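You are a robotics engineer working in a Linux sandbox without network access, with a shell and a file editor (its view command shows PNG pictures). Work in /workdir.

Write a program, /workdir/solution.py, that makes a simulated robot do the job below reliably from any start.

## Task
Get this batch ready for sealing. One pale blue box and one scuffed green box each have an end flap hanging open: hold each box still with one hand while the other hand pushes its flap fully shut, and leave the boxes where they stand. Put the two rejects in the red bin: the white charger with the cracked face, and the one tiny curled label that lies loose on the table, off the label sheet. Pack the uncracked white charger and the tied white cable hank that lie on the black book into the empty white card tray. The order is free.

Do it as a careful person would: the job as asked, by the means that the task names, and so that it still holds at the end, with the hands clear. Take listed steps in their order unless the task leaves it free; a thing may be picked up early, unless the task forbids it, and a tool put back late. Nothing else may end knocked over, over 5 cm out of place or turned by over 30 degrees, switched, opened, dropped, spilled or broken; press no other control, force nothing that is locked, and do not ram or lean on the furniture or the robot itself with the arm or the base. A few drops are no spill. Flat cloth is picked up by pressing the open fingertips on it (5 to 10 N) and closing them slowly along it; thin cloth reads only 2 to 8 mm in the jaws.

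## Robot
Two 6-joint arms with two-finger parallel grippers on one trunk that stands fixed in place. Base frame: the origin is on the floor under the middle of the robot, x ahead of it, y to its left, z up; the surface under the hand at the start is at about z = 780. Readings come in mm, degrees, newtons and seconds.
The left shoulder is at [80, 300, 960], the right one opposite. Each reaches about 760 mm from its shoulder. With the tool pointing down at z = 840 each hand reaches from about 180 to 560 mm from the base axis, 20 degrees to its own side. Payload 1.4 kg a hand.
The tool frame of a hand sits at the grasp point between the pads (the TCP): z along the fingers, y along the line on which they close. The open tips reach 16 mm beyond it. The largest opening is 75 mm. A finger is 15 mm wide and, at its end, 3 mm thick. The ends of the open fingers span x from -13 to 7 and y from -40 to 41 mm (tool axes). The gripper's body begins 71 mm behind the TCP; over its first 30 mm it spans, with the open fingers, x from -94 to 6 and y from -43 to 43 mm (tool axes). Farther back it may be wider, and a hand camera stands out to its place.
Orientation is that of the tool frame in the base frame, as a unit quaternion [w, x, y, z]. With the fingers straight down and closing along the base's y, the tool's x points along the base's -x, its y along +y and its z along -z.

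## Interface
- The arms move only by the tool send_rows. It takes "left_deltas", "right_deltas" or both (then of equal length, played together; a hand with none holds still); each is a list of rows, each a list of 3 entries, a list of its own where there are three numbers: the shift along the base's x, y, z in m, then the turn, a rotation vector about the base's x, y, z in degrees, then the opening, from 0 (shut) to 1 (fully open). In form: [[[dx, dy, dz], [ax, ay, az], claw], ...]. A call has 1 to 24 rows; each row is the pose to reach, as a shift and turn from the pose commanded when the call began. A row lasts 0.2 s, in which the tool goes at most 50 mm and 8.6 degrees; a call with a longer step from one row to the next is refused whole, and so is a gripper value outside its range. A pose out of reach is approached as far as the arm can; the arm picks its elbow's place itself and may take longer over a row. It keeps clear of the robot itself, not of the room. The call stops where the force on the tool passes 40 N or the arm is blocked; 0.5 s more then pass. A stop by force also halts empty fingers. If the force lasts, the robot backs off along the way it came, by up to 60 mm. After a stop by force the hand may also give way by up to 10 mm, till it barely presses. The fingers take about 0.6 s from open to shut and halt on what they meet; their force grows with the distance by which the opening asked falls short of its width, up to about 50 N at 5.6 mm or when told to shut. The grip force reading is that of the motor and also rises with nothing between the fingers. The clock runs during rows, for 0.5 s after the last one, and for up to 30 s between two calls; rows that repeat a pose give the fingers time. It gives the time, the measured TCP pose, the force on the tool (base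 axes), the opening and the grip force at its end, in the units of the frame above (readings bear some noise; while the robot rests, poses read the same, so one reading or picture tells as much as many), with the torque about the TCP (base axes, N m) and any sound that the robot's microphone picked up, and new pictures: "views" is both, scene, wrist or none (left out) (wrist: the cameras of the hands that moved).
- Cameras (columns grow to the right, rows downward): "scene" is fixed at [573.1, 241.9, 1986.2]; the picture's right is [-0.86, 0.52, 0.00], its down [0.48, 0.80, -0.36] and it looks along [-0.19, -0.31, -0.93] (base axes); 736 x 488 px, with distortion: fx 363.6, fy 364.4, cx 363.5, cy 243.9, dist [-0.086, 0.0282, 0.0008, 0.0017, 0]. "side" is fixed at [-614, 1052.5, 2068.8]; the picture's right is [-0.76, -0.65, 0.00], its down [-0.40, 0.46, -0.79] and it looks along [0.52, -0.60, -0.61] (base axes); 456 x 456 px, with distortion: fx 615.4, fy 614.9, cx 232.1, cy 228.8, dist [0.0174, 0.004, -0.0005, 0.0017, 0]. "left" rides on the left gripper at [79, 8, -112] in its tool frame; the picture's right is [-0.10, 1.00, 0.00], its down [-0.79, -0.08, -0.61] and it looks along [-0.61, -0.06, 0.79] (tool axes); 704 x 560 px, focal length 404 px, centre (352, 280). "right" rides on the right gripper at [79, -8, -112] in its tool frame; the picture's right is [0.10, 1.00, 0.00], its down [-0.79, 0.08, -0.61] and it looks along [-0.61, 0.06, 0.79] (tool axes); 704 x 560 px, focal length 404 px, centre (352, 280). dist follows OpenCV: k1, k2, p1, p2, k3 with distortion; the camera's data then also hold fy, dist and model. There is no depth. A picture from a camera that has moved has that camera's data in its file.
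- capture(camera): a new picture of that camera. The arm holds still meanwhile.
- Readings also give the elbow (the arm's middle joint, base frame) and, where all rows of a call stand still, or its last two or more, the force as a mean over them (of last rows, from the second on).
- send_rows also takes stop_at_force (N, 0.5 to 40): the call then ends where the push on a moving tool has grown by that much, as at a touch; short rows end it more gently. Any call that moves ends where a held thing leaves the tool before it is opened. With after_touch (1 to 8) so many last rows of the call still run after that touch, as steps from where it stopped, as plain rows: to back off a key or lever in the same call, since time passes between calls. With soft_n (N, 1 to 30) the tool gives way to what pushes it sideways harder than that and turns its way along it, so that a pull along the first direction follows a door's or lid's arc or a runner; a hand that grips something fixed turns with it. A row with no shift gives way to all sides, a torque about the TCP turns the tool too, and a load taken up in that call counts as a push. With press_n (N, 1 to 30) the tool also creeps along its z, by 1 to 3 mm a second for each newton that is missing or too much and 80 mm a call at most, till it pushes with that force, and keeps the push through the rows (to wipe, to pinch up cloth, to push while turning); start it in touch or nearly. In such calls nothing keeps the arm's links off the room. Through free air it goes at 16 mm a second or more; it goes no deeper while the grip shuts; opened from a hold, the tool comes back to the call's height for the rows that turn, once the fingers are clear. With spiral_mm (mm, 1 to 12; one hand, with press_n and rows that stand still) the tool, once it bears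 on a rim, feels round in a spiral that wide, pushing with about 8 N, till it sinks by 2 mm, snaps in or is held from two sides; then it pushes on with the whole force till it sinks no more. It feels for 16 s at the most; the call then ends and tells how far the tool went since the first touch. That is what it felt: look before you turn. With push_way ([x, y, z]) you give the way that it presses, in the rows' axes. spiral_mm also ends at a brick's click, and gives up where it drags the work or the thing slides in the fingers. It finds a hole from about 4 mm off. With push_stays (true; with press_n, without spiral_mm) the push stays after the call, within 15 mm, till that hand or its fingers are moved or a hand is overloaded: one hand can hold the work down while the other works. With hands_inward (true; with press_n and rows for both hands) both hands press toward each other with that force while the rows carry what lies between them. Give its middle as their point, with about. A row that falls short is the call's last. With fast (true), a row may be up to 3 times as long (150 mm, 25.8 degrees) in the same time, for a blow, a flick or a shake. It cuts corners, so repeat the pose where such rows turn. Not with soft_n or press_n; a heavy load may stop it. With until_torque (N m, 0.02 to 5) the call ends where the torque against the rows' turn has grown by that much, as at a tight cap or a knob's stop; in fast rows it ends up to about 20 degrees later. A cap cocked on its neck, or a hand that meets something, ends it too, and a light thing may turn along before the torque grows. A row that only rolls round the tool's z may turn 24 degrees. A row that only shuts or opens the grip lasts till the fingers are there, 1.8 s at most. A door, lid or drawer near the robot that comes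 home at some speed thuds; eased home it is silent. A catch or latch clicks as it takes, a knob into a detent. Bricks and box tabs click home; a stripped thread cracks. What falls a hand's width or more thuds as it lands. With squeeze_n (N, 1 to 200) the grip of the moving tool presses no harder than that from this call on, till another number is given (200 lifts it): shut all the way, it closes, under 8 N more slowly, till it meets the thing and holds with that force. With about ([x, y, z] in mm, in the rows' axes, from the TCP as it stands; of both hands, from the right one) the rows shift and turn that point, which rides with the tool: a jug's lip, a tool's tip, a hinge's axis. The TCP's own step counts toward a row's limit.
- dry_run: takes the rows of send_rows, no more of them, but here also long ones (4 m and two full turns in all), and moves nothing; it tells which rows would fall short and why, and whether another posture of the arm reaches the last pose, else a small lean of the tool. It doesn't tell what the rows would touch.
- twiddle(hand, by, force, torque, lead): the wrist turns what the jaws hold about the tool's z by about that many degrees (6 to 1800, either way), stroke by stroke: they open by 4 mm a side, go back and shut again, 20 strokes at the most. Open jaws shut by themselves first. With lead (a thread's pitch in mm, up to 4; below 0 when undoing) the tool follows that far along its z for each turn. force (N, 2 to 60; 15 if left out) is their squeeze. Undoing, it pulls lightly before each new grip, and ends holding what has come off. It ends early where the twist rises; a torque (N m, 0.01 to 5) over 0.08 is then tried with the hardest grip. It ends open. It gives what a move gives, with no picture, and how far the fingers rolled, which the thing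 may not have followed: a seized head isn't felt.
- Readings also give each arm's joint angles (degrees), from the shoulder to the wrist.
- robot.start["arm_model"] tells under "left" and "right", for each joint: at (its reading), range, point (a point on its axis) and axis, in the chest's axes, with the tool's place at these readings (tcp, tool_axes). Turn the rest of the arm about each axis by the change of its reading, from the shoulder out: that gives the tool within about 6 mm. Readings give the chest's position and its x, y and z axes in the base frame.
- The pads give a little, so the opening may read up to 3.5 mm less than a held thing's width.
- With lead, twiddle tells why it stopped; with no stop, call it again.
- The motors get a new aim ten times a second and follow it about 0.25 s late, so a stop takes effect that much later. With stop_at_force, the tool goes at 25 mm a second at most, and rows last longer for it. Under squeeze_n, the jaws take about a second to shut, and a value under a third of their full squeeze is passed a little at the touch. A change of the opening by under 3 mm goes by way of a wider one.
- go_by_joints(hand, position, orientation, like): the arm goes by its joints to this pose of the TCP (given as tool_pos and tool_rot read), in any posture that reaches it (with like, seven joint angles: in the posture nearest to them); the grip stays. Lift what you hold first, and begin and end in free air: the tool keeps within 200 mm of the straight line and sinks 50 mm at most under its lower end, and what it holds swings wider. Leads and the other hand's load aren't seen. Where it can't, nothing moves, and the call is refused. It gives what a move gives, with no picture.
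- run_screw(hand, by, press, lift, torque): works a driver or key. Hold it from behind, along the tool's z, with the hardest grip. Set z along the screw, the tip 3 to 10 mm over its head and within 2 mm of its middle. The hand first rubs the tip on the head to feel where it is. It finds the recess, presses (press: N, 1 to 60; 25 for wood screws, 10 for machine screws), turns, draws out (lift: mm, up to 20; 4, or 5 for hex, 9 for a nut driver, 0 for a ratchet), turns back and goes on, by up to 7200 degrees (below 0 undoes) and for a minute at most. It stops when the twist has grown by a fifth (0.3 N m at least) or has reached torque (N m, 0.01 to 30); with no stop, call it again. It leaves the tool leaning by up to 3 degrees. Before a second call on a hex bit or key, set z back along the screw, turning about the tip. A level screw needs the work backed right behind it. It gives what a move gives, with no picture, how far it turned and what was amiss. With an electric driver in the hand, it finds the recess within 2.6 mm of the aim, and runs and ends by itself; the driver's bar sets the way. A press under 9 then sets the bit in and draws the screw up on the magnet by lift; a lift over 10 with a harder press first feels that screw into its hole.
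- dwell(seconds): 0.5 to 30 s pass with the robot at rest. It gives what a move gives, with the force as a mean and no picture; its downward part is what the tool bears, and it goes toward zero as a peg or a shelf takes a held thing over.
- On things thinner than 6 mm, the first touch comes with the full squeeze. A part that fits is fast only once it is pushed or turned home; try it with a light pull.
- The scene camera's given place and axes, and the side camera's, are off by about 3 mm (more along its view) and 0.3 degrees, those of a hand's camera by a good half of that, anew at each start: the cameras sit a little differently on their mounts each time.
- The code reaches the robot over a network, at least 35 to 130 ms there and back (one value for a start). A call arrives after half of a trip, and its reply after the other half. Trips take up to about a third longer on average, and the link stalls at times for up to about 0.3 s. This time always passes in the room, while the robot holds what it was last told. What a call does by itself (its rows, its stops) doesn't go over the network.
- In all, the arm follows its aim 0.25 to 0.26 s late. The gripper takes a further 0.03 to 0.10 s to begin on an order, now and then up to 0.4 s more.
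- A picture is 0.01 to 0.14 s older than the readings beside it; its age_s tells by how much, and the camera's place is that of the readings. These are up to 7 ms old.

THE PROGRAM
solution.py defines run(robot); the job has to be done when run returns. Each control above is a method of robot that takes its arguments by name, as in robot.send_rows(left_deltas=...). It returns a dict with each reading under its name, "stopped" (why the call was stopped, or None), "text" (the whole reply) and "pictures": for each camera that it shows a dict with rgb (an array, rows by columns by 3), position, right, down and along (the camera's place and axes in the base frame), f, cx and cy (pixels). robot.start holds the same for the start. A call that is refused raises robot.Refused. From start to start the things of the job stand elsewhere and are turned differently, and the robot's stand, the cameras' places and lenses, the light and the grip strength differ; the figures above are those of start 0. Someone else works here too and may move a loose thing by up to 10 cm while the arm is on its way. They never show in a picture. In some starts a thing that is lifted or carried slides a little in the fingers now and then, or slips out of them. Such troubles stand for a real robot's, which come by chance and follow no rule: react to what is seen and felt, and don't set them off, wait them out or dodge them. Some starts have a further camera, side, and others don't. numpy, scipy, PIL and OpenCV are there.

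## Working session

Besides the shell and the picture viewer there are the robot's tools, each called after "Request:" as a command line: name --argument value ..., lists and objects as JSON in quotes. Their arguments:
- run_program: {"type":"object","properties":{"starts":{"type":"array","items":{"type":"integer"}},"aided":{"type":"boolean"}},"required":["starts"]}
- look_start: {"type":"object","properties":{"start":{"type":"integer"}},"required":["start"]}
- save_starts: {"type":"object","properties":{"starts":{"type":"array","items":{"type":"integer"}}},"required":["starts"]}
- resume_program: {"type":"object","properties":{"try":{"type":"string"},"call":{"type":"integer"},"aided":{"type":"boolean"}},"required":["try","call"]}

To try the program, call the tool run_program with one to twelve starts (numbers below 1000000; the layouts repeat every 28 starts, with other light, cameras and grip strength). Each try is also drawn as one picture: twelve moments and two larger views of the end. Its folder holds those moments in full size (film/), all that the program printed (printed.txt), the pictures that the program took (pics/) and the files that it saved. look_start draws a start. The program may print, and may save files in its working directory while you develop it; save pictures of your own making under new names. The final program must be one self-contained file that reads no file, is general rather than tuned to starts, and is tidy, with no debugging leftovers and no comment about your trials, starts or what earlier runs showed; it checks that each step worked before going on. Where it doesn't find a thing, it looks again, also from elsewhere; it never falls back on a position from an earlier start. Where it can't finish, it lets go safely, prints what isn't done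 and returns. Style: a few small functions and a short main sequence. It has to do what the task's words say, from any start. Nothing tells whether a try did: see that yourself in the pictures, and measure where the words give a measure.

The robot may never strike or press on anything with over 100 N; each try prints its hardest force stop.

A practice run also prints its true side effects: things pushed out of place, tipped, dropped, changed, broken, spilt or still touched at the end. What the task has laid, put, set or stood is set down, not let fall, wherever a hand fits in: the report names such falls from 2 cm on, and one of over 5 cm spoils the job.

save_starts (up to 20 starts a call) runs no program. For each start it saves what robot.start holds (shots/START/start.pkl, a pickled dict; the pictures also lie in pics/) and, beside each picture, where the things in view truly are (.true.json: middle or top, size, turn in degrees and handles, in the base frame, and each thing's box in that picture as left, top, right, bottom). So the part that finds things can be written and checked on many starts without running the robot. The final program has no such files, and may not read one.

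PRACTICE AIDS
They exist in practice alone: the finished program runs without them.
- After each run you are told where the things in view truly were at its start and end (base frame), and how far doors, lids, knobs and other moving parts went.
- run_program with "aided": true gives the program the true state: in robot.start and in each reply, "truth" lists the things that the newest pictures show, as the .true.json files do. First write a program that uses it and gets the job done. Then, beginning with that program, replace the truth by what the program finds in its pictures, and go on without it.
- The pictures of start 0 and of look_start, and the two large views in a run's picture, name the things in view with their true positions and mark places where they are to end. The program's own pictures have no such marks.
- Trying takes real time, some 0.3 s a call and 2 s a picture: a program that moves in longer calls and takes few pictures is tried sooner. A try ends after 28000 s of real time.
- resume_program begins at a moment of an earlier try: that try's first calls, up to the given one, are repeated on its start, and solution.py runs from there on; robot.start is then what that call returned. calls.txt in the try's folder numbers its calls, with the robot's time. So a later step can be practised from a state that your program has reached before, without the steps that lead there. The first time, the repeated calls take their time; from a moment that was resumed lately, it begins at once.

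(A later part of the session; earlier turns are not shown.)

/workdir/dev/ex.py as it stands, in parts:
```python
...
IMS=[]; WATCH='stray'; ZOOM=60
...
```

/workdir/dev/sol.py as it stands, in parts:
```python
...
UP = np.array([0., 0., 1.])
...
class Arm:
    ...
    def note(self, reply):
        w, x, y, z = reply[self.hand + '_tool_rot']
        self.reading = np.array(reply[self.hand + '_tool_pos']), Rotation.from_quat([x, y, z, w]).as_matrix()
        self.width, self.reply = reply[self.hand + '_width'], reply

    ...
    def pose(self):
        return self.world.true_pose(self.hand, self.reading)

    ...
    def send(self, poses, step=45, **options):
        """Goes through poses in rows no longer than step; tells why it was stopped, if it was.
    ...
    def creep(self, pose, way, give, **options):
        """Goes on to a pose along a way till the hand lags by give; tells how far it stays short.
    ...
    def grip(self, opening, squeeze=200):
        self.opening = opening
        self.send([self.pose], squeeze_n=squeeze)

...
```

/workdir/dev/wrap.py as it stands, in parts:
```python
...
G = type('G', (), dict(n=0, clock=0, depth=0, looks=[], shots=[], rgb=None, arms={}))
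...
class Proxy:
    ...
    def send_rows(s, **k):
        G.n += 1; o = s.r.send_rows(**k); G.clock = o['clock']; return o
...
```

View /workdir/runs/041_start42/x.png

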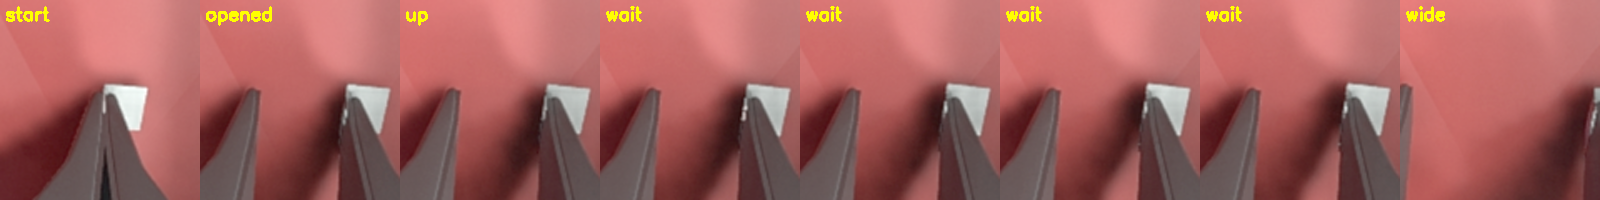

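```bash
cd /workdir; for s in 32 42 48 44 46 47 49 43; do f=$(ls -d runs/038_start$s 2>/dev/null); [ -n "$f" ] && { echo $f; grep -n "=lower" $f/log.txt | head -2; grep -A6 "plan_grasp right label" $f/log.txt | head -1;  grep "plan_set_down right bin" $f/log.txt | head -1; }; done; ls runs | tail -20; cat src/a_geo.py | sed -n '/def finger_sections/,/^def /p'; grep -n "label" src/a_geo.py
```

```text
runs/038_start42
85:  =lower -2.4320776466859115
112:  =lower -1.7427132819066173
  plan_grasp right label [ 475.5 -245.8  800.3] head 110 tilt -0 lean 0 w 32 cost 15 slack 19 0.5s
  plan_set_down right bin [ 479.3 -446.4  802.2] head 71 tilt -10 lean 0 w 19 cost 8 slack 9 3.2s
runs/038_start48
83:  =lower -0.107615645910073
107:  =lower 0.39446257703480114
  plan_grasp right label [ 366.3 -252.8  800.3] head 91 tilt -0 lean 0 w 32 cost 6 slack 31 0.4s
  plan_set_down right bin [ 350.7 -561.8  803.9] head 68 tilt -10 lean 0 w 19 cost 4 slack 15 1.6s
runs/038_start44
88:  =lower -2.1145889212980364
115:  =lower 0.6574416549281068
  plan_grasp right label [ 475.7 -199.2  800.3] head 92 tilt -0 lean 0 w 32 cost 7 slack 17 0.4s
  plan_set_down right bin [ 408.7 -478.   803.5] head 24 tilt 20 lean 0 w 19 cost 5 slack 22 1.7s
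runs/038_start46
85:  =lower -1.7320978689581352
115:  =lower 1.6245852474297635
  plan_grasp right label [ 373.4 -346.1  801.3] head -90 tilt 15 lean 0 w 32 cost 13 slack 34 0.4s
  plan_set_down right bin [ 424.  -516.3  803.3] head 2 tilt 20 lean 0 w 19 cost 5 slack 30 2.3s
runs/038_start47
86:  =lower -0.00019776180590724834
112:  =lower -0.4577804028401715
  plan_grasp right label [ 475.2 -296.7  800.3] head 89 tilt -0 lean 0 w 32 cost 7 slack 21 0.4s
  plan_set_down right bin [ 384.5 -553.2  803.8] head 75 tilt -10 lean 0 w 19 cost 8 slack 11 3.1s
runs/038_start49
83:  =lower 0.3800153688235923
108:  =lower -0.46165374333065756
  plan_grasp right label [ 421.4 -194.9  800.3] head 91 tilt -0 lean 0 w 32 cost 6 slack 29 0.4s
  plan_set_down right bin [ 465.4 -500.9  804.5] head -9 tilt 20 lean 0 w 19 cost 5 slack 31 1.9s
034_start32
035_start32
036_start38
037_start32
037_start37
037_start42
037_start65
037_start70
037_start93
038_start37
038_start42
038_start44
038_start46
038_start47
038_start48
038_start49
038_start59
039_start48
040_start42
041_start42
def finger_sections(depths):
    """Rear edge, front edge and thickness of a finger at these depths along the tool's z."""
    return zip(depths, np.interp(depths, (-55, -25, 0, 16), (-95, -44, -18, -4)),
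               np.full(len(depths), 6.), np.interp(depths, (-55, -25, -3, 16), (26, 15.5, 6.5, 3.3)))


def hand_hulls(width):
108:def folded_label(angle, height):
109:    """The label's two halves, printed side up at angle 0, with their fold at this height."""
132:    'label': folded_label(0, 0),
133:    'label face down': folded_label(212, 4.8),
139:ONE_WAY = (*FLAPS, 'label')
142:         'cracked charger': ('cracked charger', 'cracked charger on edge'), 'label': ('label', 'label face down')}
143:REJECTS = FORMS['cracked charger'] + FORMS['label']
145:              'hank': 18, 'label': 12, 'label face down': 12}
```

```bash
cd /workdir/dev; cat hand.py; ls ../runs/038_start42/pics | head -80 | tr '\n' ' '; grep -n "look .* right" ../runs/038_start42/log.txt | awk '{print $3}' | tr '\n' ' '; echo; grep -n "^>" ../runs/038_start42/log.txt | tr '\n' ' '; echo;  grep -n "look .* right" ../runs/038_start48/log.txt | awk '{print $3}' | tr '\n' ' '; grep -n "^>" ../runs/038_start48/log.txt | tr '\n' ' '
```

```text
"""python3 hand.py run:n,n : crops around the fingertips"""
import sys
from ds import *
ims=[]; R=int(os.environ.get('R',70))
for a in sys.argv[1:]:
    run,ns=a.split(':'); ns=list(map(int,ns.split(',')))
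    for l,get in looks(run):
        if l['n'] in ns:
            p,W=get(); p.position,p.axes=l['arm']['eye']; u=p.project(np.array([0,0,14.])); r=R if l['arm']['width']<40 else 2*R
            im=cv2.getRectSubPix(p.rgb[...,::-1].copy(),(2*r,2*r),tuple(map(float,u))); im=(255*(cv2.resize(im,(230,230),interpolation=cv2.INTER_CUBIC)/255)**.6).astype(np.uint8)
            cv2.putText(im,run[2:3]+run[9:]+':%d'%l['n'],(3,15),0,.5,(0,255,255),1); ims.append(im)
ims+=[0*ims[0]]*(-len(ims)%6); cv2.imwrite('/workdir/m.png',np.vstack([np.hstack(ims[i:i+6]) for i in range(0,len(ims),6)]))
000_left.json 000_left.png 000_right.json 000_right.png 000_scene.json 000_scene.png 000_side.json 000_side.png 006_scene.json 006_scene.png 009_left.json 009_left.png 011_left.json 011_left.png 015_left.json 015_left.png 018_left.json 018_left.png 027_right.json 027_right.png 031_right.json 031_right.png 033_right.json 033_right.png 036_right.json 036_right.png 040_scene.json 040_scene.png 042_right.json 042_right.png 045_right.json 045_right.png 048_right.json 048_right.png 059_right.json 059_right.png 063_right.json 063_right.png 066_right.json 066_right.png 080_right.json 080_right.png 082_right.json 082_right.png 084_right.json 084_right.png 087_scene.json 087_scene.png 090_right.json 090_right.png 094_right.json 094_right.png 096_right.json 096_right.png 099_right.json 099_right.png 101_right.json 101_right.png 104_right.json 104_right.png 106_right.json 106_right.png 109_right.json 109_right.png 114_right.json 114_right.png 117_right.json 117_right.png 121_right.json 121_right.png 124_right.json 124_right.png 127_right.json 127_right.png 129_right.json 129_right.png 132_right.json 132_right.png 134_right.json 134_right.png 22 25 27 29 34 36 38 47 50 53 65 67 69 74 77 79 81 83 85 87 89 93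 96 99 102 104 106 108 110 113 117 127 129 132 145 227 231 260 269 284 289 297 299 302 304 306 308 310 312 314 316 320 323 326 329 331 334 337 
14:> survey left @5 43:> survey right @18 64:> search right label label face down @29 71:> pick_up right label bin @34 91:> set_down right bin @47 121:> search right label label face down @67 197:> pick_up right cracked charger bin @110 220:> set_down right bin @127 247:> pick_up left charger tray @145 265:> set_down left tray @157 296:> pick_up left hank tray @178 318:> set_down left tray @194 326:> search left tray @197 356:> shut_flap blue box @216 376:> hold_down right blue box @223 395:> push_home left blue box @235 414:> shut_flap green box @252 433:> hold_down left green box @260 449:> push_home right green box @269 469:> search right label label face down @287 
22 25 28 31 35 37 39 46 49 51 61 63 65 69 71 73 75 77 79 81 84 87 90 94 97 101 104 113 115 118 127 129 131 135 137 140 148 150 152 162 164 166 171 174 176 178 180 182 184 186 189 192 196 199 201 204 206 208 215 217 220 229 231 234 237 245 248 253 268 332 335 362 370 384 390 396 398 400 402 404 407 409 411 414 418 421 423 426 428 431 434 14:> survey left @5 43:> survey right @18 66:> search right label label face down @31 72:> pick_up right label bin @35 89:> set_down right bin @46 116:> search right label label face down @63 175:> pick_up right label bin @97 197:> set_down right bin @113 224:> search right label label face down @129 234:> pick_up right label bin @135 254:> set_down right bin @148 281:> search right label label face down @164 345:> pick_up right label bin @201 369:> set_down right bin @215 396:> pick_up right cracked charger bin @231 416:> set_down right bin @245 448:> pick_up left charger tray @268 466:> set_down left tray @280 488:> pick_up left hank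 tray @292 507:> set_down left tray @305 534:> shut_flap blue box @322 554:> hold_down right blue box @329 570:> push_home left blue box @338 588:> shut_flap green box @354 607:> hold_down left green box @362 622:> push_home right green box @370 641:> search right label label face down @387 
```

```bash
cd /workdir/dev; python3 hand.py 038_start42:47,65,67,69,110,113,117,127,132,145 038_start48:46,61,63,65,94,97,101,104,113,127,129,131,148,162
```

```text
(no output)
```

View /workdir/m.png

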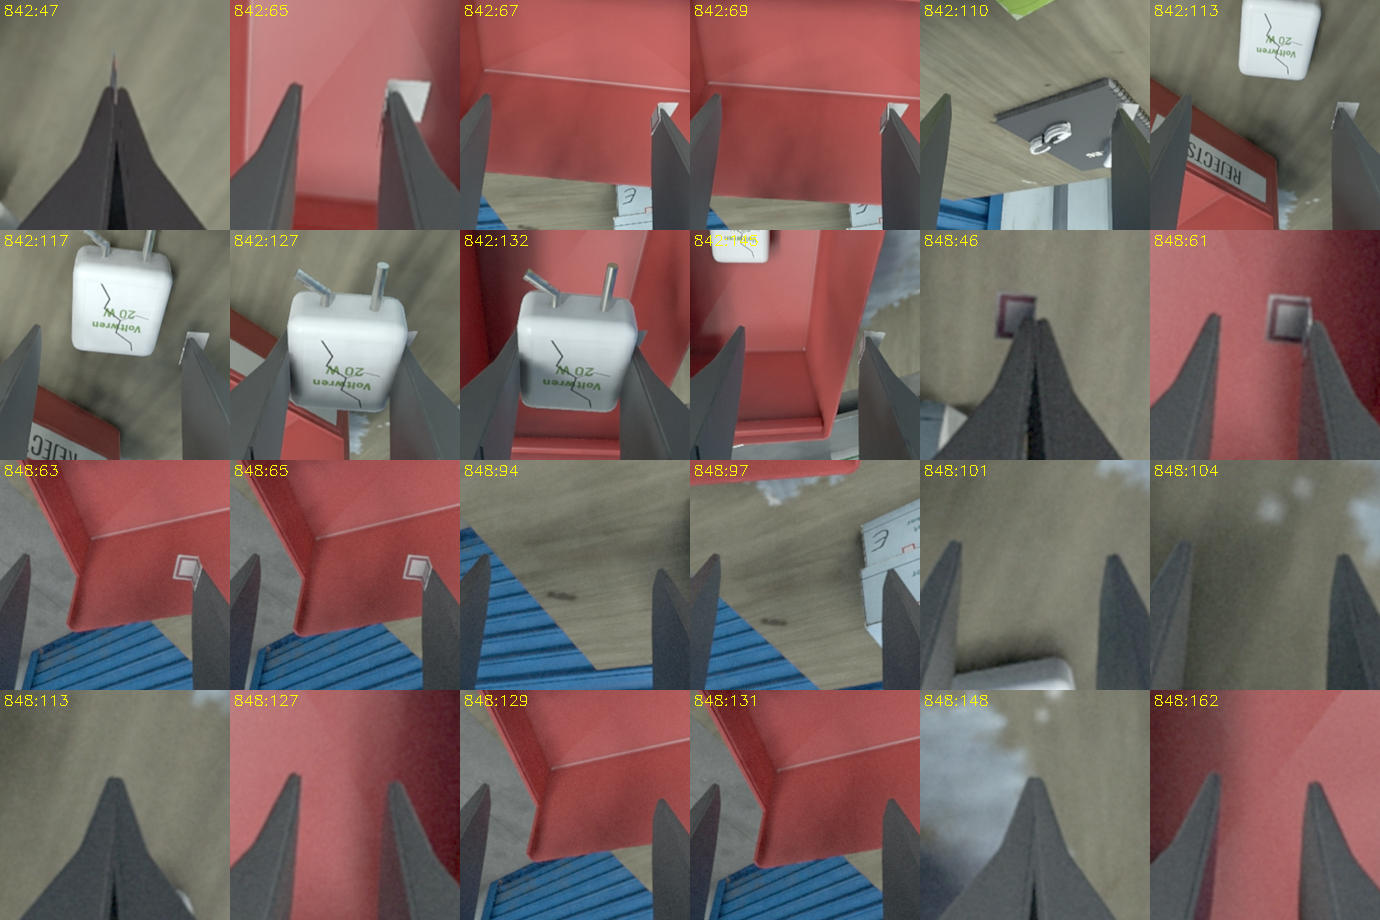

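```bash
cd /workdir/dev; for s in 37 44 46 47 49 59; do echo $s; sed -n '/> set_down right bin/,/=lies_there/p' ../runs/038_start$s/log.txt | head -40 | grep -E "look|G $" | sed -n '2,9p' | cut -c1-60 | tr '\n' '|' | sed 's/  */ /g'; echo; done
cat > b0.py <<'E'
def lab(arm,tag):
    o=arm.robot.r.send_rows(**{arm.hand+'_deltas':[[[0,0,0],[0,0,0],arm.opening/75]]},views='wrist'); G.n+=1; arm.note(o)
    t={x['name'][-3:]:x for x in o.get('truth',[]) if 'stray' in x['name']}
    a,b=t.get('bel',{}),t.get('end',{})
    im=(255*(o['pictures'][arm.hand]['rgb'][...,::-1]/255)**.65).astype(np.uint8)
    im=cv2.resize(im[232-ZOOM-10:232+ZOOM-10,352-ZOOM:352+ZOOM],(200,200),interpolation=cv2.INTER_CUBIC); cv2.putText(im,tag,(5,20),0,.6,(0,255,255),2); IMS.append(im)
    print(tag,arm.pose[0],'Fz',o['right_ft_force'][2],'w',arm.width,a.get('centre'),a.get('tilt'),b.get('centre'),b.get('now'),flush=True)
E
cat b0.py - > b.py <<'E'
def body(robot,left,right,world):
    a=right; a.opening=0
    p,R=a.pose; p[2]=Z
    a.creep((p+16*UP,R),-UP,28); lab(a,'start')
    a.grip(19); lab(a,'opened')
    a.send([(p-10*UP,R)],4.5); lab(a,'pressed')
    a.send([(a.pose[0]+45*UP,R)],6); lab(a,'up')
Z=803.9
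E
python3 ex.py 038_start48 51 b.py
```

```text
37
 look 52 right True 0.96/26 jump [0.1 0. 0.1] 0.1| 53 144.0 r 1 [ 415.2 -491.4 932.6] err [ 0.5 -0.7 6.4]| 54 145.0 r 1 [ 415.2 -491.4 932.6] err [-1.5 -0.9 -2.4]| 55 147.0 r 1 [ 414.4 -496.9 900.6] err [2.4 1.1 2.4] 0.| 56 147.7 r 1 [ 414.4 -496.9 900.6] err [-1.6 -0.3 -2.7]| 57 149.7 r 1 [ 414.2 -498.8 868.6] err [ 1. -1.3 3.2]| 58 150.5 r 1 [ 414.2 -498.8 868.6] err [-0. -0.7 -0.6]| 59 152.4 r 1 [ 414.2 -498.8 836.6] err [-0.2 0.7 -1.2]|
44
 look 56 right True 0.95/111 jump [ 0.4 -0.6 0.4] 0.2| 57 157.7 r 1 [ 395.8 -482.1 931.5] err [ 0.1 -0.2 2.7]| 58 158.5 r 1 [ 395.8 -482.1 931.5] err [ 0.8 -0.7 -1.1]| 59 160.8 r 1 [ 405.7 -477.5 899.5] err [0.7 0.5 0.3] 0.| 60 163.0 r 1 [ 409.1 -475.9 867.5] err [ 0.7 -2.1 0.9]| 61 163.8 r 1 [ 409.1 -475.9 867.5] err [-0.8 1.5 -2.8]| 62 165.9 r 1 [ 409.1 -475.9 835.5] err [ 0.7 -0.1 1.6]| 63 168.1 r 1 [ 409.1 -475.9 803.5] err [ 5.5 -3.4 4.3]|
46
 look 52 right True 1.00/31 jump [ 0.7 -0.6 0.2] 0.2| 53 154.0 r 1 [ 407.2 -513.7 931.3] err [ 0.1 -1.1 1.9]| 54 154.7 r 1 [ 407.2 -513.7 931.3] err [ 0.1 -0.4 -3.5]| 55 156.7 r 1 [ 418.1 -513.4 899.3] err [-0.8 -0.3 3.4]| 56 157.5 r 1 [ 418.1 -513.4 899.3] err [ 1. -0.7 -0.3]| 57 159.6 r 1 [ 421.9 -513.3 867.3] err [ 0.8 -0.2 1. ]| 58 161.8 r 1 [ 421.9 -513.3 835.3] err [-0.3 1.5 -0.7]| 59 163.8 r 1 [ 421.9 -513.3 803.3] err [ 0.6 -1.6 3.7]|
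47
 look 54 right True 1.00/18 jump [-0. -0. 0.] 0.0| 55 156.9 r 1 [ 386.6 -545.9 931.8] err [-0.4 -0.5 6. ]| 56 157.8 r 1 [ 386.6 -545.9 931.8] err [-0. -0.9 3.7]| 57 158.6 r 1 [ 386.6 -546.8 931.8] err [ 0. -0.6 -0.2]| 58 160.8 r 1 [ 385.2 -551.3 899.8] err [0.8 0.4 0.5] 0.| 59 163.0 r 1 [ 384.6 -553.1 867.8] err [ 1. -0.7 -1.2]| 60 164.9 r 1 [ 384.6 -553.1 835.8] err [-0.6 -0.2 0.8]| 61 167.1 r 1 [ 384.6 -553.1 803.8] err [-0.1 0.2 -0.5]|
49
 look 51 right True 1.00/23 jump [-0.1 0. 1. ] 0.1| 52 157.8 r 1 [ 449.9 -497.9 932.5] err [-0.6 -0.1 -1.5]| 53 160.0 r 1 [ 460.7 -499.7 900.5] err [ 0.4 -1.3 2.8]| 54 160.8 r 1 [ 460.7 -499.7 900.5] err [ 0.8 0.5 -0.7]| 55 163.1 r 1 [ 464.4 -500.3 868.5] err [0.3 0.8 1.1] 0.| 56 165.3 r 1 [ 464.4 -500.3 836.5] err [ 0.3 0.3 -0.2]| 57 167.6 r 1 [ 464.4 -500.3 804.5] err [ 1.3 -0.6 -0.5]| 58 168.6 r 1 [ 465.7 -500.9 804. ] err [-0.7 0.9 -0.5]|
59
 look 54 right True 1.00/23 jump [ 0. -0.1 0.3] 0.2| 55 157.3 r 1 [ 413.3 -486.8 932.4] err [-0.2 0.3 2. ]| 56 158.1 r 1 [ 413.3 -486.8 932.4] err [-0.7 -0.1 -0.4]| 57 160.3 r 1 [ 423.2 -491.3 900.4] err [ 1. -0.3 -0.3]| 58 162.5 r 1 [ 426.7 -492.9 868.4] err [-0.9 -0.7 -1.1]| 59 164.4 r 1 [ 426.7 -492.9 836.4] err [ 2.1 -0.4 0.9]| 60 165.2 r 1 [ 426.7 -492.9 836.4] err [-1.2 1. -3.4]| 61 167.2 r 1 [ 426.7 -492.9 804.4] err [ 0.1 -0.1 2.9]|
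```

Request:
resume_program --try "038_start48" --call 55 --aided true

```text
start 48: the program ran to its end; ended at 168 s after 8 calls; force stops 0; side effects: none; picture: runs/042_start48/film.png
truly, at the start (base frame, mm): unsealed speaker box middle [470.0, -110.0, 811.0], turned -90.0 degrees; flap of the unsealed speaker box middle [379.0, -110.0, 801.0], turned to 51.4 degrees (shut 0.0, open 70.0); scuffed charger box middle [320.0, 60.0, 799.0], turned 0.0 degrees; flap of the scuffed charger box middle [320.0, -28.0, 802.0], turned to 47.6 degrees (shut 0.0, open 70.0); cracked wall charger middle [521.0, -279.0, 793.0], turned 127.0 degrees; reject bin top [374.0, -507.0, 784.0], turned -21.0 degrees; curled stray label middle [380.0, -250.0, 780.0], turned -90.0 degrees; wall charger middle [406.0, 444.0, 806.0], turned -2.0 degrees; card tray inside top [456.0, 36.0, 782.0], turned -94.0 degrees; tied cable hank middle [433.0, 308.0, 801.0], turned -81.0 degrees; curled stray label end middle [374.0, -250.0, 784.0], turned to -64.0 degrees (shut 0.0, open 90.0); tally book middle [450.0, 370.0, 786.0], turned 0.0 degrees; rear flap of the scuffed charger box middle [320.0, 134.0, 796.0], turned to 0.0 degrees (shut 0.0, open 70.0); reject bin middle [374.0, -507.0, 842.0], turned -21.0 degrees; seal end of the sealed speaker box marked f middle [611.0, -332.0, 903.0], turned to 90.0 degrees (shut 0.0, open 90.0); pocket speaker middle [476.0, -110.0, 805.0], turned -90.0 degrees
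truly, at the end (base frame, mm): unsealed speaker box middle [470.0, -110.0, 811.0], turned -90.0 degrees; flap of the unsealed speaker box middle [379.0, -110.0, 801.0], turned to 51.4 degrees (shut 0.0, open 70.0); scuffed charger box middle [320.0, 60.0, 799.0], turned 0.0 degrees; flap of the scuffed charger box middle [320.0, -28.0, 802.0], turned to 47.6 degrees (shut 0.0, open 70.0); cracked wall charger middle [521.0, -279.0, 793.0], turned 127.0 degrees; reject bin top [374.0, -507.0, 784.0], turned -21.0 degrees; curled stray label middle [348.0, -561.0, 784.0], turned -119.0 degrees; wall charger middle [406.0, 444.0, 806.0], turned -2.0 degrees; card tray inside top [456.0, 36.0, 782.0], turned -94.0 degrees; tied cable hank middle [433.0, 308.0, 801.0], turned -81.0 degrees; curled stray label end middle [346.0, -560.0, 788.0], turned to -117.3 degrees (shut 0.0, open 90.0); reject bin middle [374.0, -507.0, 842.0], turned -21.0 degrees; seal end of the sealed speaker box marked f middle [611.0, -332.0, 903.0], turned to 90.0 degrees (shut 0.0, open 90.0); loosely sealed speaker box middle [672.0, -416.0, 872.0], turned -85.0 degrees; sealed speaker box marked e middle [673.0, -410.0, 811.0], turned -84.0 degrees; sealed speaker box marked f middle [673.0, -326.0, 872.0], turned -86.0 degrees
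truly, parts that move: flap of the unsealed speaker box turns from 0 (shut) to 70 (open) degrees: 51.4 at the start, 51.4 to 51.4 on the way, 51.4 at the end; flap of the scuffed charger box turns from 0 (shut) to 70 (open) degrees: 47.6 at the start, 47.6 to 47.6 on the way, 47.6 at the end; curled stray label end turns from 0 (shut) to 90 (open) degrees: -64 at the start, -130.2 to -64 on the way, -117.3 at the end; rear flap of the scuffed charger box turns from 0 (shut) to 70 (open) degrees: 0 at the start, 0 to 0 on the way, 0 at the end; seal end of the sealed speaker box marked f turns from 0 (shut) to 90 (open) degrees: 90 at the start, 90 to 90 on the way, 90 at the end; flap of the sealed charger box marked c turns from 0 (shut) to 70 (open) degrees: 0 at the start, 0 to 0 on the way, 0 at the end; seal end of the loosely sealed speaker box turns from 0 (shut) to 90 (open) degrees: 22 at the start, 22 to 22 on the way, 22 at the end; end of the label in the first column of the first  turns from 0 (shut) to 90 (open) degrees: -0 at the start, -0 to -0 on the way, -0 at the end
start [ 348.7 -563.6  818.8] Fz 1.2 w 0.0 [361.0, -565.0, 801.0] 11 None None
opened [ 348.5 -563.2  817.9] Fz 1.2 w 19.1 [352.0, -561.0, 784.0] 0 [348.0, -560.0, 788.0] -87.3
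pressed [ 353.4 -566.4  805. ] Fz 5.8 w 19.1 [348.0, -561.0, 784.0] 2 [347.0, -560.0, 787.0] -130.1
up [ 345.  -560.   829.1] Fz -2.0 w 19.1 [348.0, -561.0, 784.0] 1 [346.0, -560.0, 788.0] -117.3
```

```bash
cd /workdir/dev; sed -i 's/^Z=.*/Z=802.2/' b.py; python3 ex.py 038_start42 53 b.py
```

```text
(no output)
```

Request:
resume_program --try "038_start42" --call 58 --aided true

```text
start 42: the program ran to its end; ended at 172 s after 8 calls; force stops 0; side effects: none; picture: runs/043_start42/film.png
truly, at the start (base frame, mm): unsealed speaker box middle [570.0, -110.0, 811.0], turned -90.0 degrees; flap of the unsealed speaker box middle [479.0, -110.0, 801.0], turned to 51.4 degrees (shut 0.0, open 70.0); scuffed charger box middle [420.0, 60.0, 799.0], turned 0.0 degrees; flap of the scuffed charger box middle [420.0, -28.0, 802.0], turned to 47.6 degrees (shut 0.0, open 70.0); cracked wall charger middle [526.0, -216.0, 793.0], turned -162.0 degrees; reject bin top [483.0, -430.0, 784.0], turned 161.0 degrees; curled stray label middle [480.0, -250.0, 780.0], turned -90.0 degrees; wall charger middle [514.0, 407.0, 806.0], turned -127.0 degrees; card tray inside top [600.0, 33.0, 782.0], turned -121.0 degrees; tied cable hank middle [587.0, 324.0, 801.0], turned 116.0 degrees; rear flap of the scuffed charger box middle [420.0, 134.0, 796.0], turned to 0.0 degrees (shut 0.0, open 70.0); curled stray label end middle [474.0, -250.0, 784.0], turned to -64.0 degrees (shut 0.0, open 90.0); tally book middle [550.0, 370.0, 786.0], turned 0.0 degrees; reject bin middle [483.0, -430.0, 842.0], turned 161.0 degrees; card tray middle [420.0, 60.0, 796.0], turned 0.0 degrees; pocket speaker middle [576.0, -110.0, 805.0], turned -90.0 degrees
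truly, at the end (base frame, mm): unsealed speaker box middle [570.0, -110.0, 811.0], turned -90.0 degrees; flap of the unsealed speaker box middle [479.0, -110.0, 801.0], turned to 51.4 degrees (shut 0.0, open 70.0); scuffed charger box middle [420.0, 60.0, 799.0], turned 0.0 degrees; flap of the scuffed charger box middle [420.0, -28.0, 802.0], turned to 47.6 degrees (shut 0.0, open 70.0); cracked wall charger middle [526.0, -216.0, 793.0], turned -162.0 degrees; reject bin top [483.0, -430.0, 784.0], turned 161.0 degrees; curled stray label middle [463.0, -454.0, 790.0], turned -124.0 degrees; wall charger middle [514.0, 407.0, 806.0], turned -127.0 degrees; card tray inside top [600.0, 33.0, 782.0], turned -121.0 degrees; tied cable hank middle [587.0, 324.0, 801.0], turned 116.0 degrees; reject bin middle [483.0, -430.0, 842.0], turned 161.0 degrees; curled stray label end middle [472.0, -456.0, 790.0], turned to 14.5 degrees (shut 0.0, open 90.0); flap of the sealed speaker box marked e middle [708.0, -416.0, 812.0], turned to 0.0 degrees (shut 0.0, open 70.0); flap of the loosely sealed speaker box middle [707.0, -422.0, 874.0], turned to -0.0 degrees (shut 0.0, open 70.0); flap of the sealed speaker box marked d middle [709.0, -330.0, 812.0], turned to 0.0 degrees (shut 0.0, open 70.0); flap of the sealed speaker box marked f middle [708.0, -331.0, 874.0], turned to -0.0 degrees (shut 0.0, open 70.0)
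truly, parts that move: flap of the unsealed speaker box turns from 0 (shut) to 70 (open) degrees: 51.4 at the start, 51.4 to 51.4 on the way, 51.4 at the end; flap of the scuffed charger box turns from 0 (shut) to 70 (open) degrees: 47.6 at the start, 47.6 to 47.6 on the way, 47.6 at the end; rear flap of the scuffed charger box turns from 0 (shut) to 70 (open) degrees: 0 at the start, 0 to 0 on the way, 0 at the end; curled stray label end turns from 0 (shut) to 90 (open) degrees: -64 at the start, -89.1 to 92 on the way, 14.5 at the end; flap of the sealed speaker box marked f turns from 0 (shut) to 70 (open) degrees: -0 at the start, -0 to -0 on the way, -0 at the end; flap of the sealed charger box marked c turns from 0 (shut) to 70 (open) degrees: 0 at the start, 0 to 0 on the way, 0 at the end; end of the label in the first column of the first  turns from 0 (shut) to 90 (open) degrees: -0 at the start, -0 to -0 on the way, -0 at the end; end of the label in the second column of the first turns from 0 (shut) to 90 (open) degrees: -0 at the start, -0 to -0 on the way, -0 at the end
start [ 479.3 -447.7  818.8] Fz 2.1 w 0.0 [473.0, -451.0, 803.0] 156 None None
opened [ 478.2 -447.1  816. ] Fz 1.3 w 18.9 [461.0, -453.0, 798.0] 83 [470.0, -454.0, 799.0] 22.0
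pressed [ 482.3 -449.1  799.1] Fz 5.0 w 18.9 [463.0, -454.0, 790.0] 90 [472.0, -455.0, 790.0] 14.5
up [ 476.5 -447.5  825.3] Fz -1.2 w 18.9 [463.0, -454.0, 790.0] 90 [472.0, -456.0, 790.0] 14.5
```

```bash
cd /workdir/dev; cat b0.py - > b.py <<'E'
def body(robot,left,right,world):
    a=right; a.opening=19
    a.send([a.pose],squeeze_n=SQ); lab(a,'opened')
    a.send([(a.pose[0]+45*UP,a.pose[1])],6); lab(a,'up')
SQ=200
E
python3 ex.py 038_start48 51 b.py
```

```text
(no output)
```

Request:
resume_program --try "038_start48" --call 56 --aided true

```text
start 48: the program ran to its end; ended at 165 s after 4 calls; force stops 0; side effects: label stray end is still touched; picture: runs/044_start48/film.png
truly, at the start (base frame, mm): unsealed speaker box middle [470.0, -110.0, 811.0], turned -90.0 degrees; flap of the unsealed speaker box middle [379.0, -110.0, 801.0], turned to 51.4 degrees (shut 0.0, open 70.0); scuffed charger box middle [320.0, 60.0, 799.0], turned 0.0 degrees; flap of the scuffed charger box middle [320.0, -28.0, 802.0], turned to 47.6 degrees (shut 0.0, open 70.0); cracked wall charger middle [521.0, -279.0, 793.0], turned 127.0 degrees; reject bin top [374.0, -507.0, 784.0], turned -21.0 degrees; curled stray label middle [380.0, -250.0, 780.0], turned -90.0 degrees; wall charger middle [406.0, 444.0, 806.0], turned -2.0 degrees; card tray inside top [456.0, 36.0, 782.0], turned -94.0 degrees; tied cable hank middle [433.0, 308.0, 801.0], turned -81.0 degrees; curled stray label end middle [374.0, -250.0, 784.0], turned to -64.0 degrees (shut 0.0, open 90.0); tally book middle [450.0, 370.0, 786.0], turned 0.0 degrees; rear flap of the scuffed charger box middle [320.0, 134.0, 796.0], turned to 0.0 degrees (shut 0.0, open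 70.0); reject bin middle [374.0, -507.0, 842.0], turned -21.0 degrees; seal end of the sealed speaker box marked f middle [611.0, -332.0, 903.0], turned to 90.0 degrees (shut 0.0, open 90.0); pocket speaker middle [476.0, -110.0, 805.0], turned -90.0 degrees
truly, at the end (base frame, mm): unsealed speaker box middle [470.0, -110.0, 811.0], turned -90.0 degrees; flap of the unsealed speaker box middle [379.0, -110.0, 801.0], turned to 51.4 degrees (shut 0.0, open 70.0); scuffed charger box middle [320.0, 60.0, 799.0], turned 0.0 degrees; flap of the scuffed charger box middle [320.0, -28.0, 802.0], turned to 47.6 degrees (shut 0.0, open 70.0); cracked wall charger middle [521.0, -279.0, 793.0], turned 127.0 degrees; reject bin top [374.0, -507.0, 784.0], turned -21.0 degrees; curled stray label middle [346.0, -558.0, 818.0], turned -110.0 degrees; wall charger middle [406.0, 444.0, 806.0], turned -2.0 degrees; card tray inside top [456.0, 36.0, 782.0], turned -94.0 degrees; tied cable hank middle [433.0, 308.0, 801.0], turned -81.0 degrees; curled stray label end middle [342.0, -556.0, 822.0], turned to -88.5 degrees (shut 0.0, open 90.0); reject bin middle [374.0, -507.0, 842.0], turned -21.0 degrees; flap of the sealed speaker box marked e middle [608.0, -416.0, 812.0], turned to 0.0 degrees (shut 0.0, open 70.0); seal end of the sealed speaker box marked f middle [611.0, -332.0, 903.0], turned to 90.0 degrees (shut 0.0, open 90.0); loosely sealed speaker box middle [672.0, -416.0, 872.0], turned -85.0 degrees; sealed speaker box marked e middle [673.0, -410.0, 811.0], turned -84.0 degrees
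truly, parts that move: flap of the unsealed speaker box turns from 0 (shut) to 70 (open) degrees: 51.4 at the start, 51.4 to 51.4 on the way, 51.4 at the end; flap of the scuffed charger box turns from 0 (shut) to 70 (open) degrees: 47.6 at the start, 47.6 to 47.6 on the way, 47.6 at the end; curled stray label end turns from 0 (shut) to 90 (open) degrees: -64 at the start, -88.5 to -64 on the way, -88.5 at the end; rear flap of the scuffed charger box turns from 0 (shut) to 70 (open) degrees: 0 at the start, 0 to 0 on the way, 0 at the end; seal end of the sealed speaker box marked f turns from 0 (shut) to 90 (open) degrees: 90 at the start, 90 to 90 on the way, 90 at the end; flap of the loosely sealed speaker box turns from 0 (shut) to 70 (open) degrees: -0 at the start, -0 to -0 on the way, -0 at the end; flap of the sealed speaker box marked e turns from 0 (shut) to 70 (open) degrees: 0 at the start, 0 to 0 on the way, 0 at the end; flap of the sealed speaker box marked d turns from 0 (shut) to 70 (open) degrees: 0 at the start, 0 to 0 on the way, 0 at the end
opened [ 349.  -563.8  803.3] Fz 1.7 w 19.1 [352.0, -562.0, 786.0] 10 [348.0, -560.0, 790.0] -88.5
up [ 343.8 -560.3  835.6] Fz -2.5 w 19.1 [346.0, -558.0, 818.0] 11 [342.0, -556.0, 822.0] -88.5
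```

```bash
cd /workdir/dev; sed -i 's/^SQ=.*/SQ=2/' b.py; python3 ex.py 038_start48 51 b.py
```

```text
(no output)
```

Request:
resume_program --try "038_start48" --call 56 --aided true

```text
start 48: the program ran to its end; ended at 165 s after 4 calls; force stops 0; side effects: label stray end is still touched; picture: runs/045_start48/film.png
truly, at the start (base frame, mm): unsealed speaker box middle [470.0, -110.0, 811.0], turned -90.0 degrees; flap of the unsealed speaker box middle [379.0, -110.0, 801.0], turned to 51.4 degrees (shut 0.0, open 70.0); scuffed charger box middle [320.0, 60.0, 799.0], turned 0.0 degrees; flap of the scuffed charger box middle [320.0, -28.0, 802.0], turned to 47.6 degrees (shut 0.0, open 70.0); cracked wall charger middle [521.0, -279.0, 793.0], turned 127.0 degrees; reject bin top [374.0, -507.0, 784.0], turned -21.0 degrees; curled stray label middle [380.0, -250.0, 780.0], turned -90.0 degrees; wall charger middle [406.0, 444.0, 806.0], turned -2.0 degrees; card tray inside top [456.0, 36.0, 782.0], turned -94.0 degrees; tied cable hank middle [433.0, 308.0, 801.0], turned -81.0 degrees; curled stray label end middle [374.0, -250.0, 784.0], turned to -64.0 degrees (shut 0.0, open 90.0); tally book middle [450.0, 370.0, 786.0], turned 0.0 degrees; rear flap of the scuffed charger box middle [320.0, 134.0, 796.0], turned to 0.0 degrees (shut 0.0, open 70.0); reject bin middle [374.0, -507.0, 842.0], turned -21.0 degrees; seal end of the sealed speaker box marked f middle [611.0, -332.0, 903.0], turned to 90.0 degrees (shut 0.0, open 90.0); pocket speaker middle [476.0, -110.0, 805.0], turned -90.0 degrees
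truly, at the end (base frame, mm): unsealed speaker box middle [470.0, -110.0, 811.0], turned -90.0 degrees; flap of the unsealed speaker box middle [379.0, -110.0, 801.0], turned to 51.4 degrees (shut 0.0, open 70.0); scuffed charger box middle [320.0, 60.0, 799.0], turned 0.0 degrees; flap of the scuffed charger box middle [320.0, -28.0, 802.0], turned to 47.6 degrees (shut 0.0, open 70.0); cracked wall charger middle [521.0, -279.0, 793.0], turned 127.0 degrees; reject bin top [374.0, -507.0, 784.0], turned -21.0 degrees; curled stray label middle [345.0, -558.0, 818.0], turned -110.0 degrees; wall charger middle [406.0, 444.0, 806.0], turned -2.0 degrees; card tray inside top [456.0, 36.0, 782.0], turned -94.0 degrees; tied cable hank middle [433.0, 308.0, 801.0], turned -81.0 degrees; curled stray label end middle [342.0, -556.0, 822.0], turned to -88.5 degrees (shut 0.0, open 90.0); reject bin middle [374.0, -507.0, 842.0], turned -21.0 degrees; seal end of the sealed speaker box marked f middle [611.0, -332.0, 903.0], turned to 90.0 degrees (shut 0.0, open 90.0); loosely sealed speaker box middle [672.0, -416.0, 872.0], turned -85.0 degrees; sealed speaker box marked e middle [673.0, -410.0, 811.0], turned -84.0 degrees; sealed speaker box marked f middle [673.0, -326.0, 872.0], turned -86.0 degrees
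truly, parts that move: flap of the unsealed speaker box turns from 0 (shut) to 70 (open) degrees: 51.4 at the start, 51.4 to 51.4 on the way, 51.4 at the end; flap of the scuffed charger box turns from 0 (shut) to 70 (open) degrees: 47.6 at the start, 47.6 to 47.6 on the way, 47.6 at the end; curled stray label end turns from 0 (shut) to 90 (open) degrees: -64 at the start, -88.5 to -64 on the way, -88.5 at the end; rear flap of the scuffed charger box turns from 0 (shut) to 70 (open) degrees: 0 at the start, 0 to 0 on the way, 0 at the end; seal end of the sealed speaker box marked f turns from 0 (shut) to 90 (open) degrees: 90 at the start, 90 to 90 on the way, 90 at the end; flap of the loosely sealed speaker box turns from 0 (shut) to 70 (open) degrees: -0 at the start, -0 to -0 on the way, -0 at the end; flap of the sealed speaker box marked e turns from 0 (shut) to 70 (open) degrees: 0 at the start, 0 to 0 on the way, 0 at the end; flap of the sealed speaker box marked d turns from 0 (shut) to 70 (open) degrees: 0 at the start, 0 to 0 on the way, 0 at the end
opened [ 349.  -563.8  803.3] Fz 1.7 w 19.1 [352.0, -562.0, 786.0] 10 [348.0, -560.0, 790.0] -88.5
up [ 343.7 -560.   835.7] Fz -2.5 w 19.1 [345.0, -558.0, 818.0] 10 [342.0, -556.0, 822.0] -88.5
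```

```bash
cd /workdir/dev; R=45 python3 hand.py 038_start42:47,50,53 038_start48:46,49,51 038_start37:$(grep -m1 -A12 "> set_down right bin" ../runs/038_start37/log.txt | grep " look " | awk '{print $2}' | head -1) 038_start44:56 038_start46:52 038_start47:54 038_start49:51 038_start59:54
```

```text
(no output)
```

View /workdir/m.png

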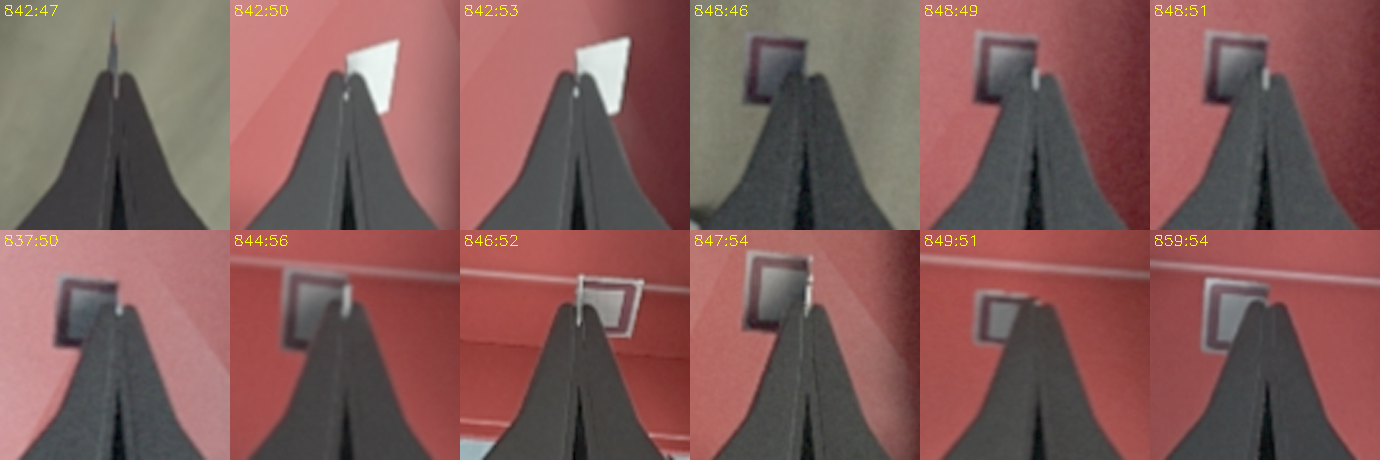

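```bash
cd /workdir/dev; cat b0.py - > b.py <<'E'
def body(robot,left,right,world):
    a=right; a.opening=19; p,R=a.pose
    a.send([a.pose],squeeze_n=200); lab(a,'opened')
    a.send([(p+25*UP,R)],6); lab(a,'up')
    a.send([(p-6*UP,R)],4.5); lab(a,'down')
    a.send([(a.pose[0]-8*UP,R)],4.5); lab(a,'pressed')
    a.send([(a.pose[0]+45*UP,a.pose[1])],6); lab(a,'up')
E
python3 ex.py 038_start48 51 b.py
```

```text
(no output)
```

Request:
resume_program --try "038_start48" --call 56 --aided true

```text
start 48: the program ran to its end; ended at 172 s after 10 calls; force stops 0; side effects: none; picture: runs/046_start48/film.png
truly, at the start (base frame, mm): unsealed speaker box middle [470.0, -110.0, 811.0], turned -90.0 degrees; flap of the unsealed speaker box middle [379.0, -110.0, 801.0], turned to 51.4 degrees (shut 0.0, open 70.0); scuffed charger box middle [320.0, 60.0, 799.0], turned 0.0 degrees; flap of the scuffed charger box middle [320.0, -28.0, 802.0], turned to 47.6 degrees (shut 0.0, open 70.0); cracked wall charger middle [521.0, -279.0, 793.0], turned 127.0 degrees; reject bin top [374.0, -507.0, 784.0], turned -21.0 degrees; curled stray label middle [380.0, -250.0, 780.0], turned -90.0 degrees; wall charger middle [406.0, 444.0, 806.0], turned -2.0 degrees; card tray inside top [456.0, 36.0, 782.0], turned -94.0 degrees; tied cable hank middle [433.0, 308.0, 801.0], turned -81.0 degrees; curled stray label end middle [374.0, -250.0, 784.0], turned to -64.0 degrees (shut 0.0, open 90.0); tally book middle [450.0, 370.0, 786.0], turned 0.0 degrees; rear flap of the scuffed charger box middle [320.0, 134.0, 796.0], turned to 0.0 degrees (shut 0.0, open 70.0); reject bin middle [374.0, -507.0, 842.0], turned -21.0 degrees; seal end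 of the sealed speaker box marked f middle [611.0, -332.0, 903.0], turned to 90.0 degrees (shut 0.0, open 90.0); pocket speaker middle [476.0, -110.0, 805.0], turned -90.0 degrees
truly, at the end (base frame, mm): unsealed speaker box middle [470.0, -110.0, 811.0], turned -90.0 degrees; flap of the unsealed speaker box middle [379.0, -110.0, 801.0], turned to 51.4 degrees (shut 0.0, open 70.0); scuffed charger box middle [320.0, 60.0, 799.0], turned 0.0 degrees; flap of the scuffed charger box middle [320.0, -28.0, 802.0], turned to 47.6 degrees (shut 0.0, open 70.0); cracked wall charger middle [521.0, -279.0, 793.0], turned 127.0 degrees; reject bin top [374.0, -507.0, 784.0], turned -21.0 degrees; curled stray label middle [355.0, -564.0, 784.0], turned -111.0 degrees; wall charger middle [406.0, 444.0, 806.0], turned -2.0 degrees; card tray inside top [456.0, 36.0, 782.0], turned -94.0 degrees; tied cable hank middle [433.0, 308.0, 801.0], turned -81.0 degrees; curled stray label end middle [351.0, -563.0, 788.0], turned to -90.9 degrees (shut 0.0, open 90.0); reject bin middle [374.0, -507.0, 842.0], turned -21.0 degrees; flap of the sealed speaker box marked e middle [608.0, -416.0, 812.0], turned to 0.0 degrees (shut 0.0, open 70.0); seal end of the sealed speaker box marked f middle [611.0, -332.0, 903.0], turned to 90.0 degrees (shut 0.0, open 90.0); loosely sealed speaker box middle [672.0, -416.0, 872.0], turned -85.0 degrees; sealed speaker box marked e middle [673.0, -410.0, 811.0], turned -84.0 degrees
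truly, parts that move: flap of the unsealed speaker box turns from 0 (shut) to 70 (open) degrees: 51.4 at the start, 51.4 to 51.4 on the way, 51.4 at the end; flap of the scuffed charger box turns from 0 (shut) to 70 (open) degrees: 47.6 at the start, 47.6 to 47.6 on the way, 47.6 at the end; curled stray label end turns from 0 (shut) to 90 (open) degrees: -64 at the start, -90.9 to -64 on the way, -90.9 at the end; rear flap of the scuffed charger box turns from 0 (shut) to 70 (open) degrees: 0 at the start, 0 to 0 on the way, 0 at the end; seal end of the sealed speaker box marked f turns from 0 (shut) to 90 (open) degrees: 90 at the start, 90 to 90 on the way, 90 at the end; flap of the loosely sealed speaker box turns from 0 (shut) to 70 (open) degrees: -0 at the start, -0 to -0 on the way, -0 at the end; flap of the sealed speaker box marked e turns from 0 (shut) to 70 (open) degrees: 0 at the start, 0 to 0 on the way, 0 at the end; flap of the sealed speaker box marked d turns from 0 (shut) to 70 (open) degrees: 0 at the start, 0 to 0 on the way, 0 at the end
opened [ 349.  -563.8  803.3] Fz 1.7 w 19.1 [352.0, -562.0, 786.0] 10 [348.0, -560.0, 790.0] -88.5
up [ 343.8 -559.3  817.1] Fz -2.6 w 19.1 [345.0, -558.0, 799.0] 10 [342.0, -556.0, 803.0] -88.7
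down [ 353.5 -566.7  809.5] Fz 1.4 w 19.1 [357.0, -565.0, 792.0] 10 [353.0, -563.0, 796.0] -88.7
pressed [ 352.4 -565.8  800.5] Fz 1.1 w 19.1 [355.0, -564.0, 784.0] 0 [351.0, -563.0, 788.0] -90.9
up [ 349.7 -564.1  836.6] Fz -2.3 w 19.1 [355.0, -564.0, 784.0] 0 [351.0, -563.0, 788.0] -90.9
```

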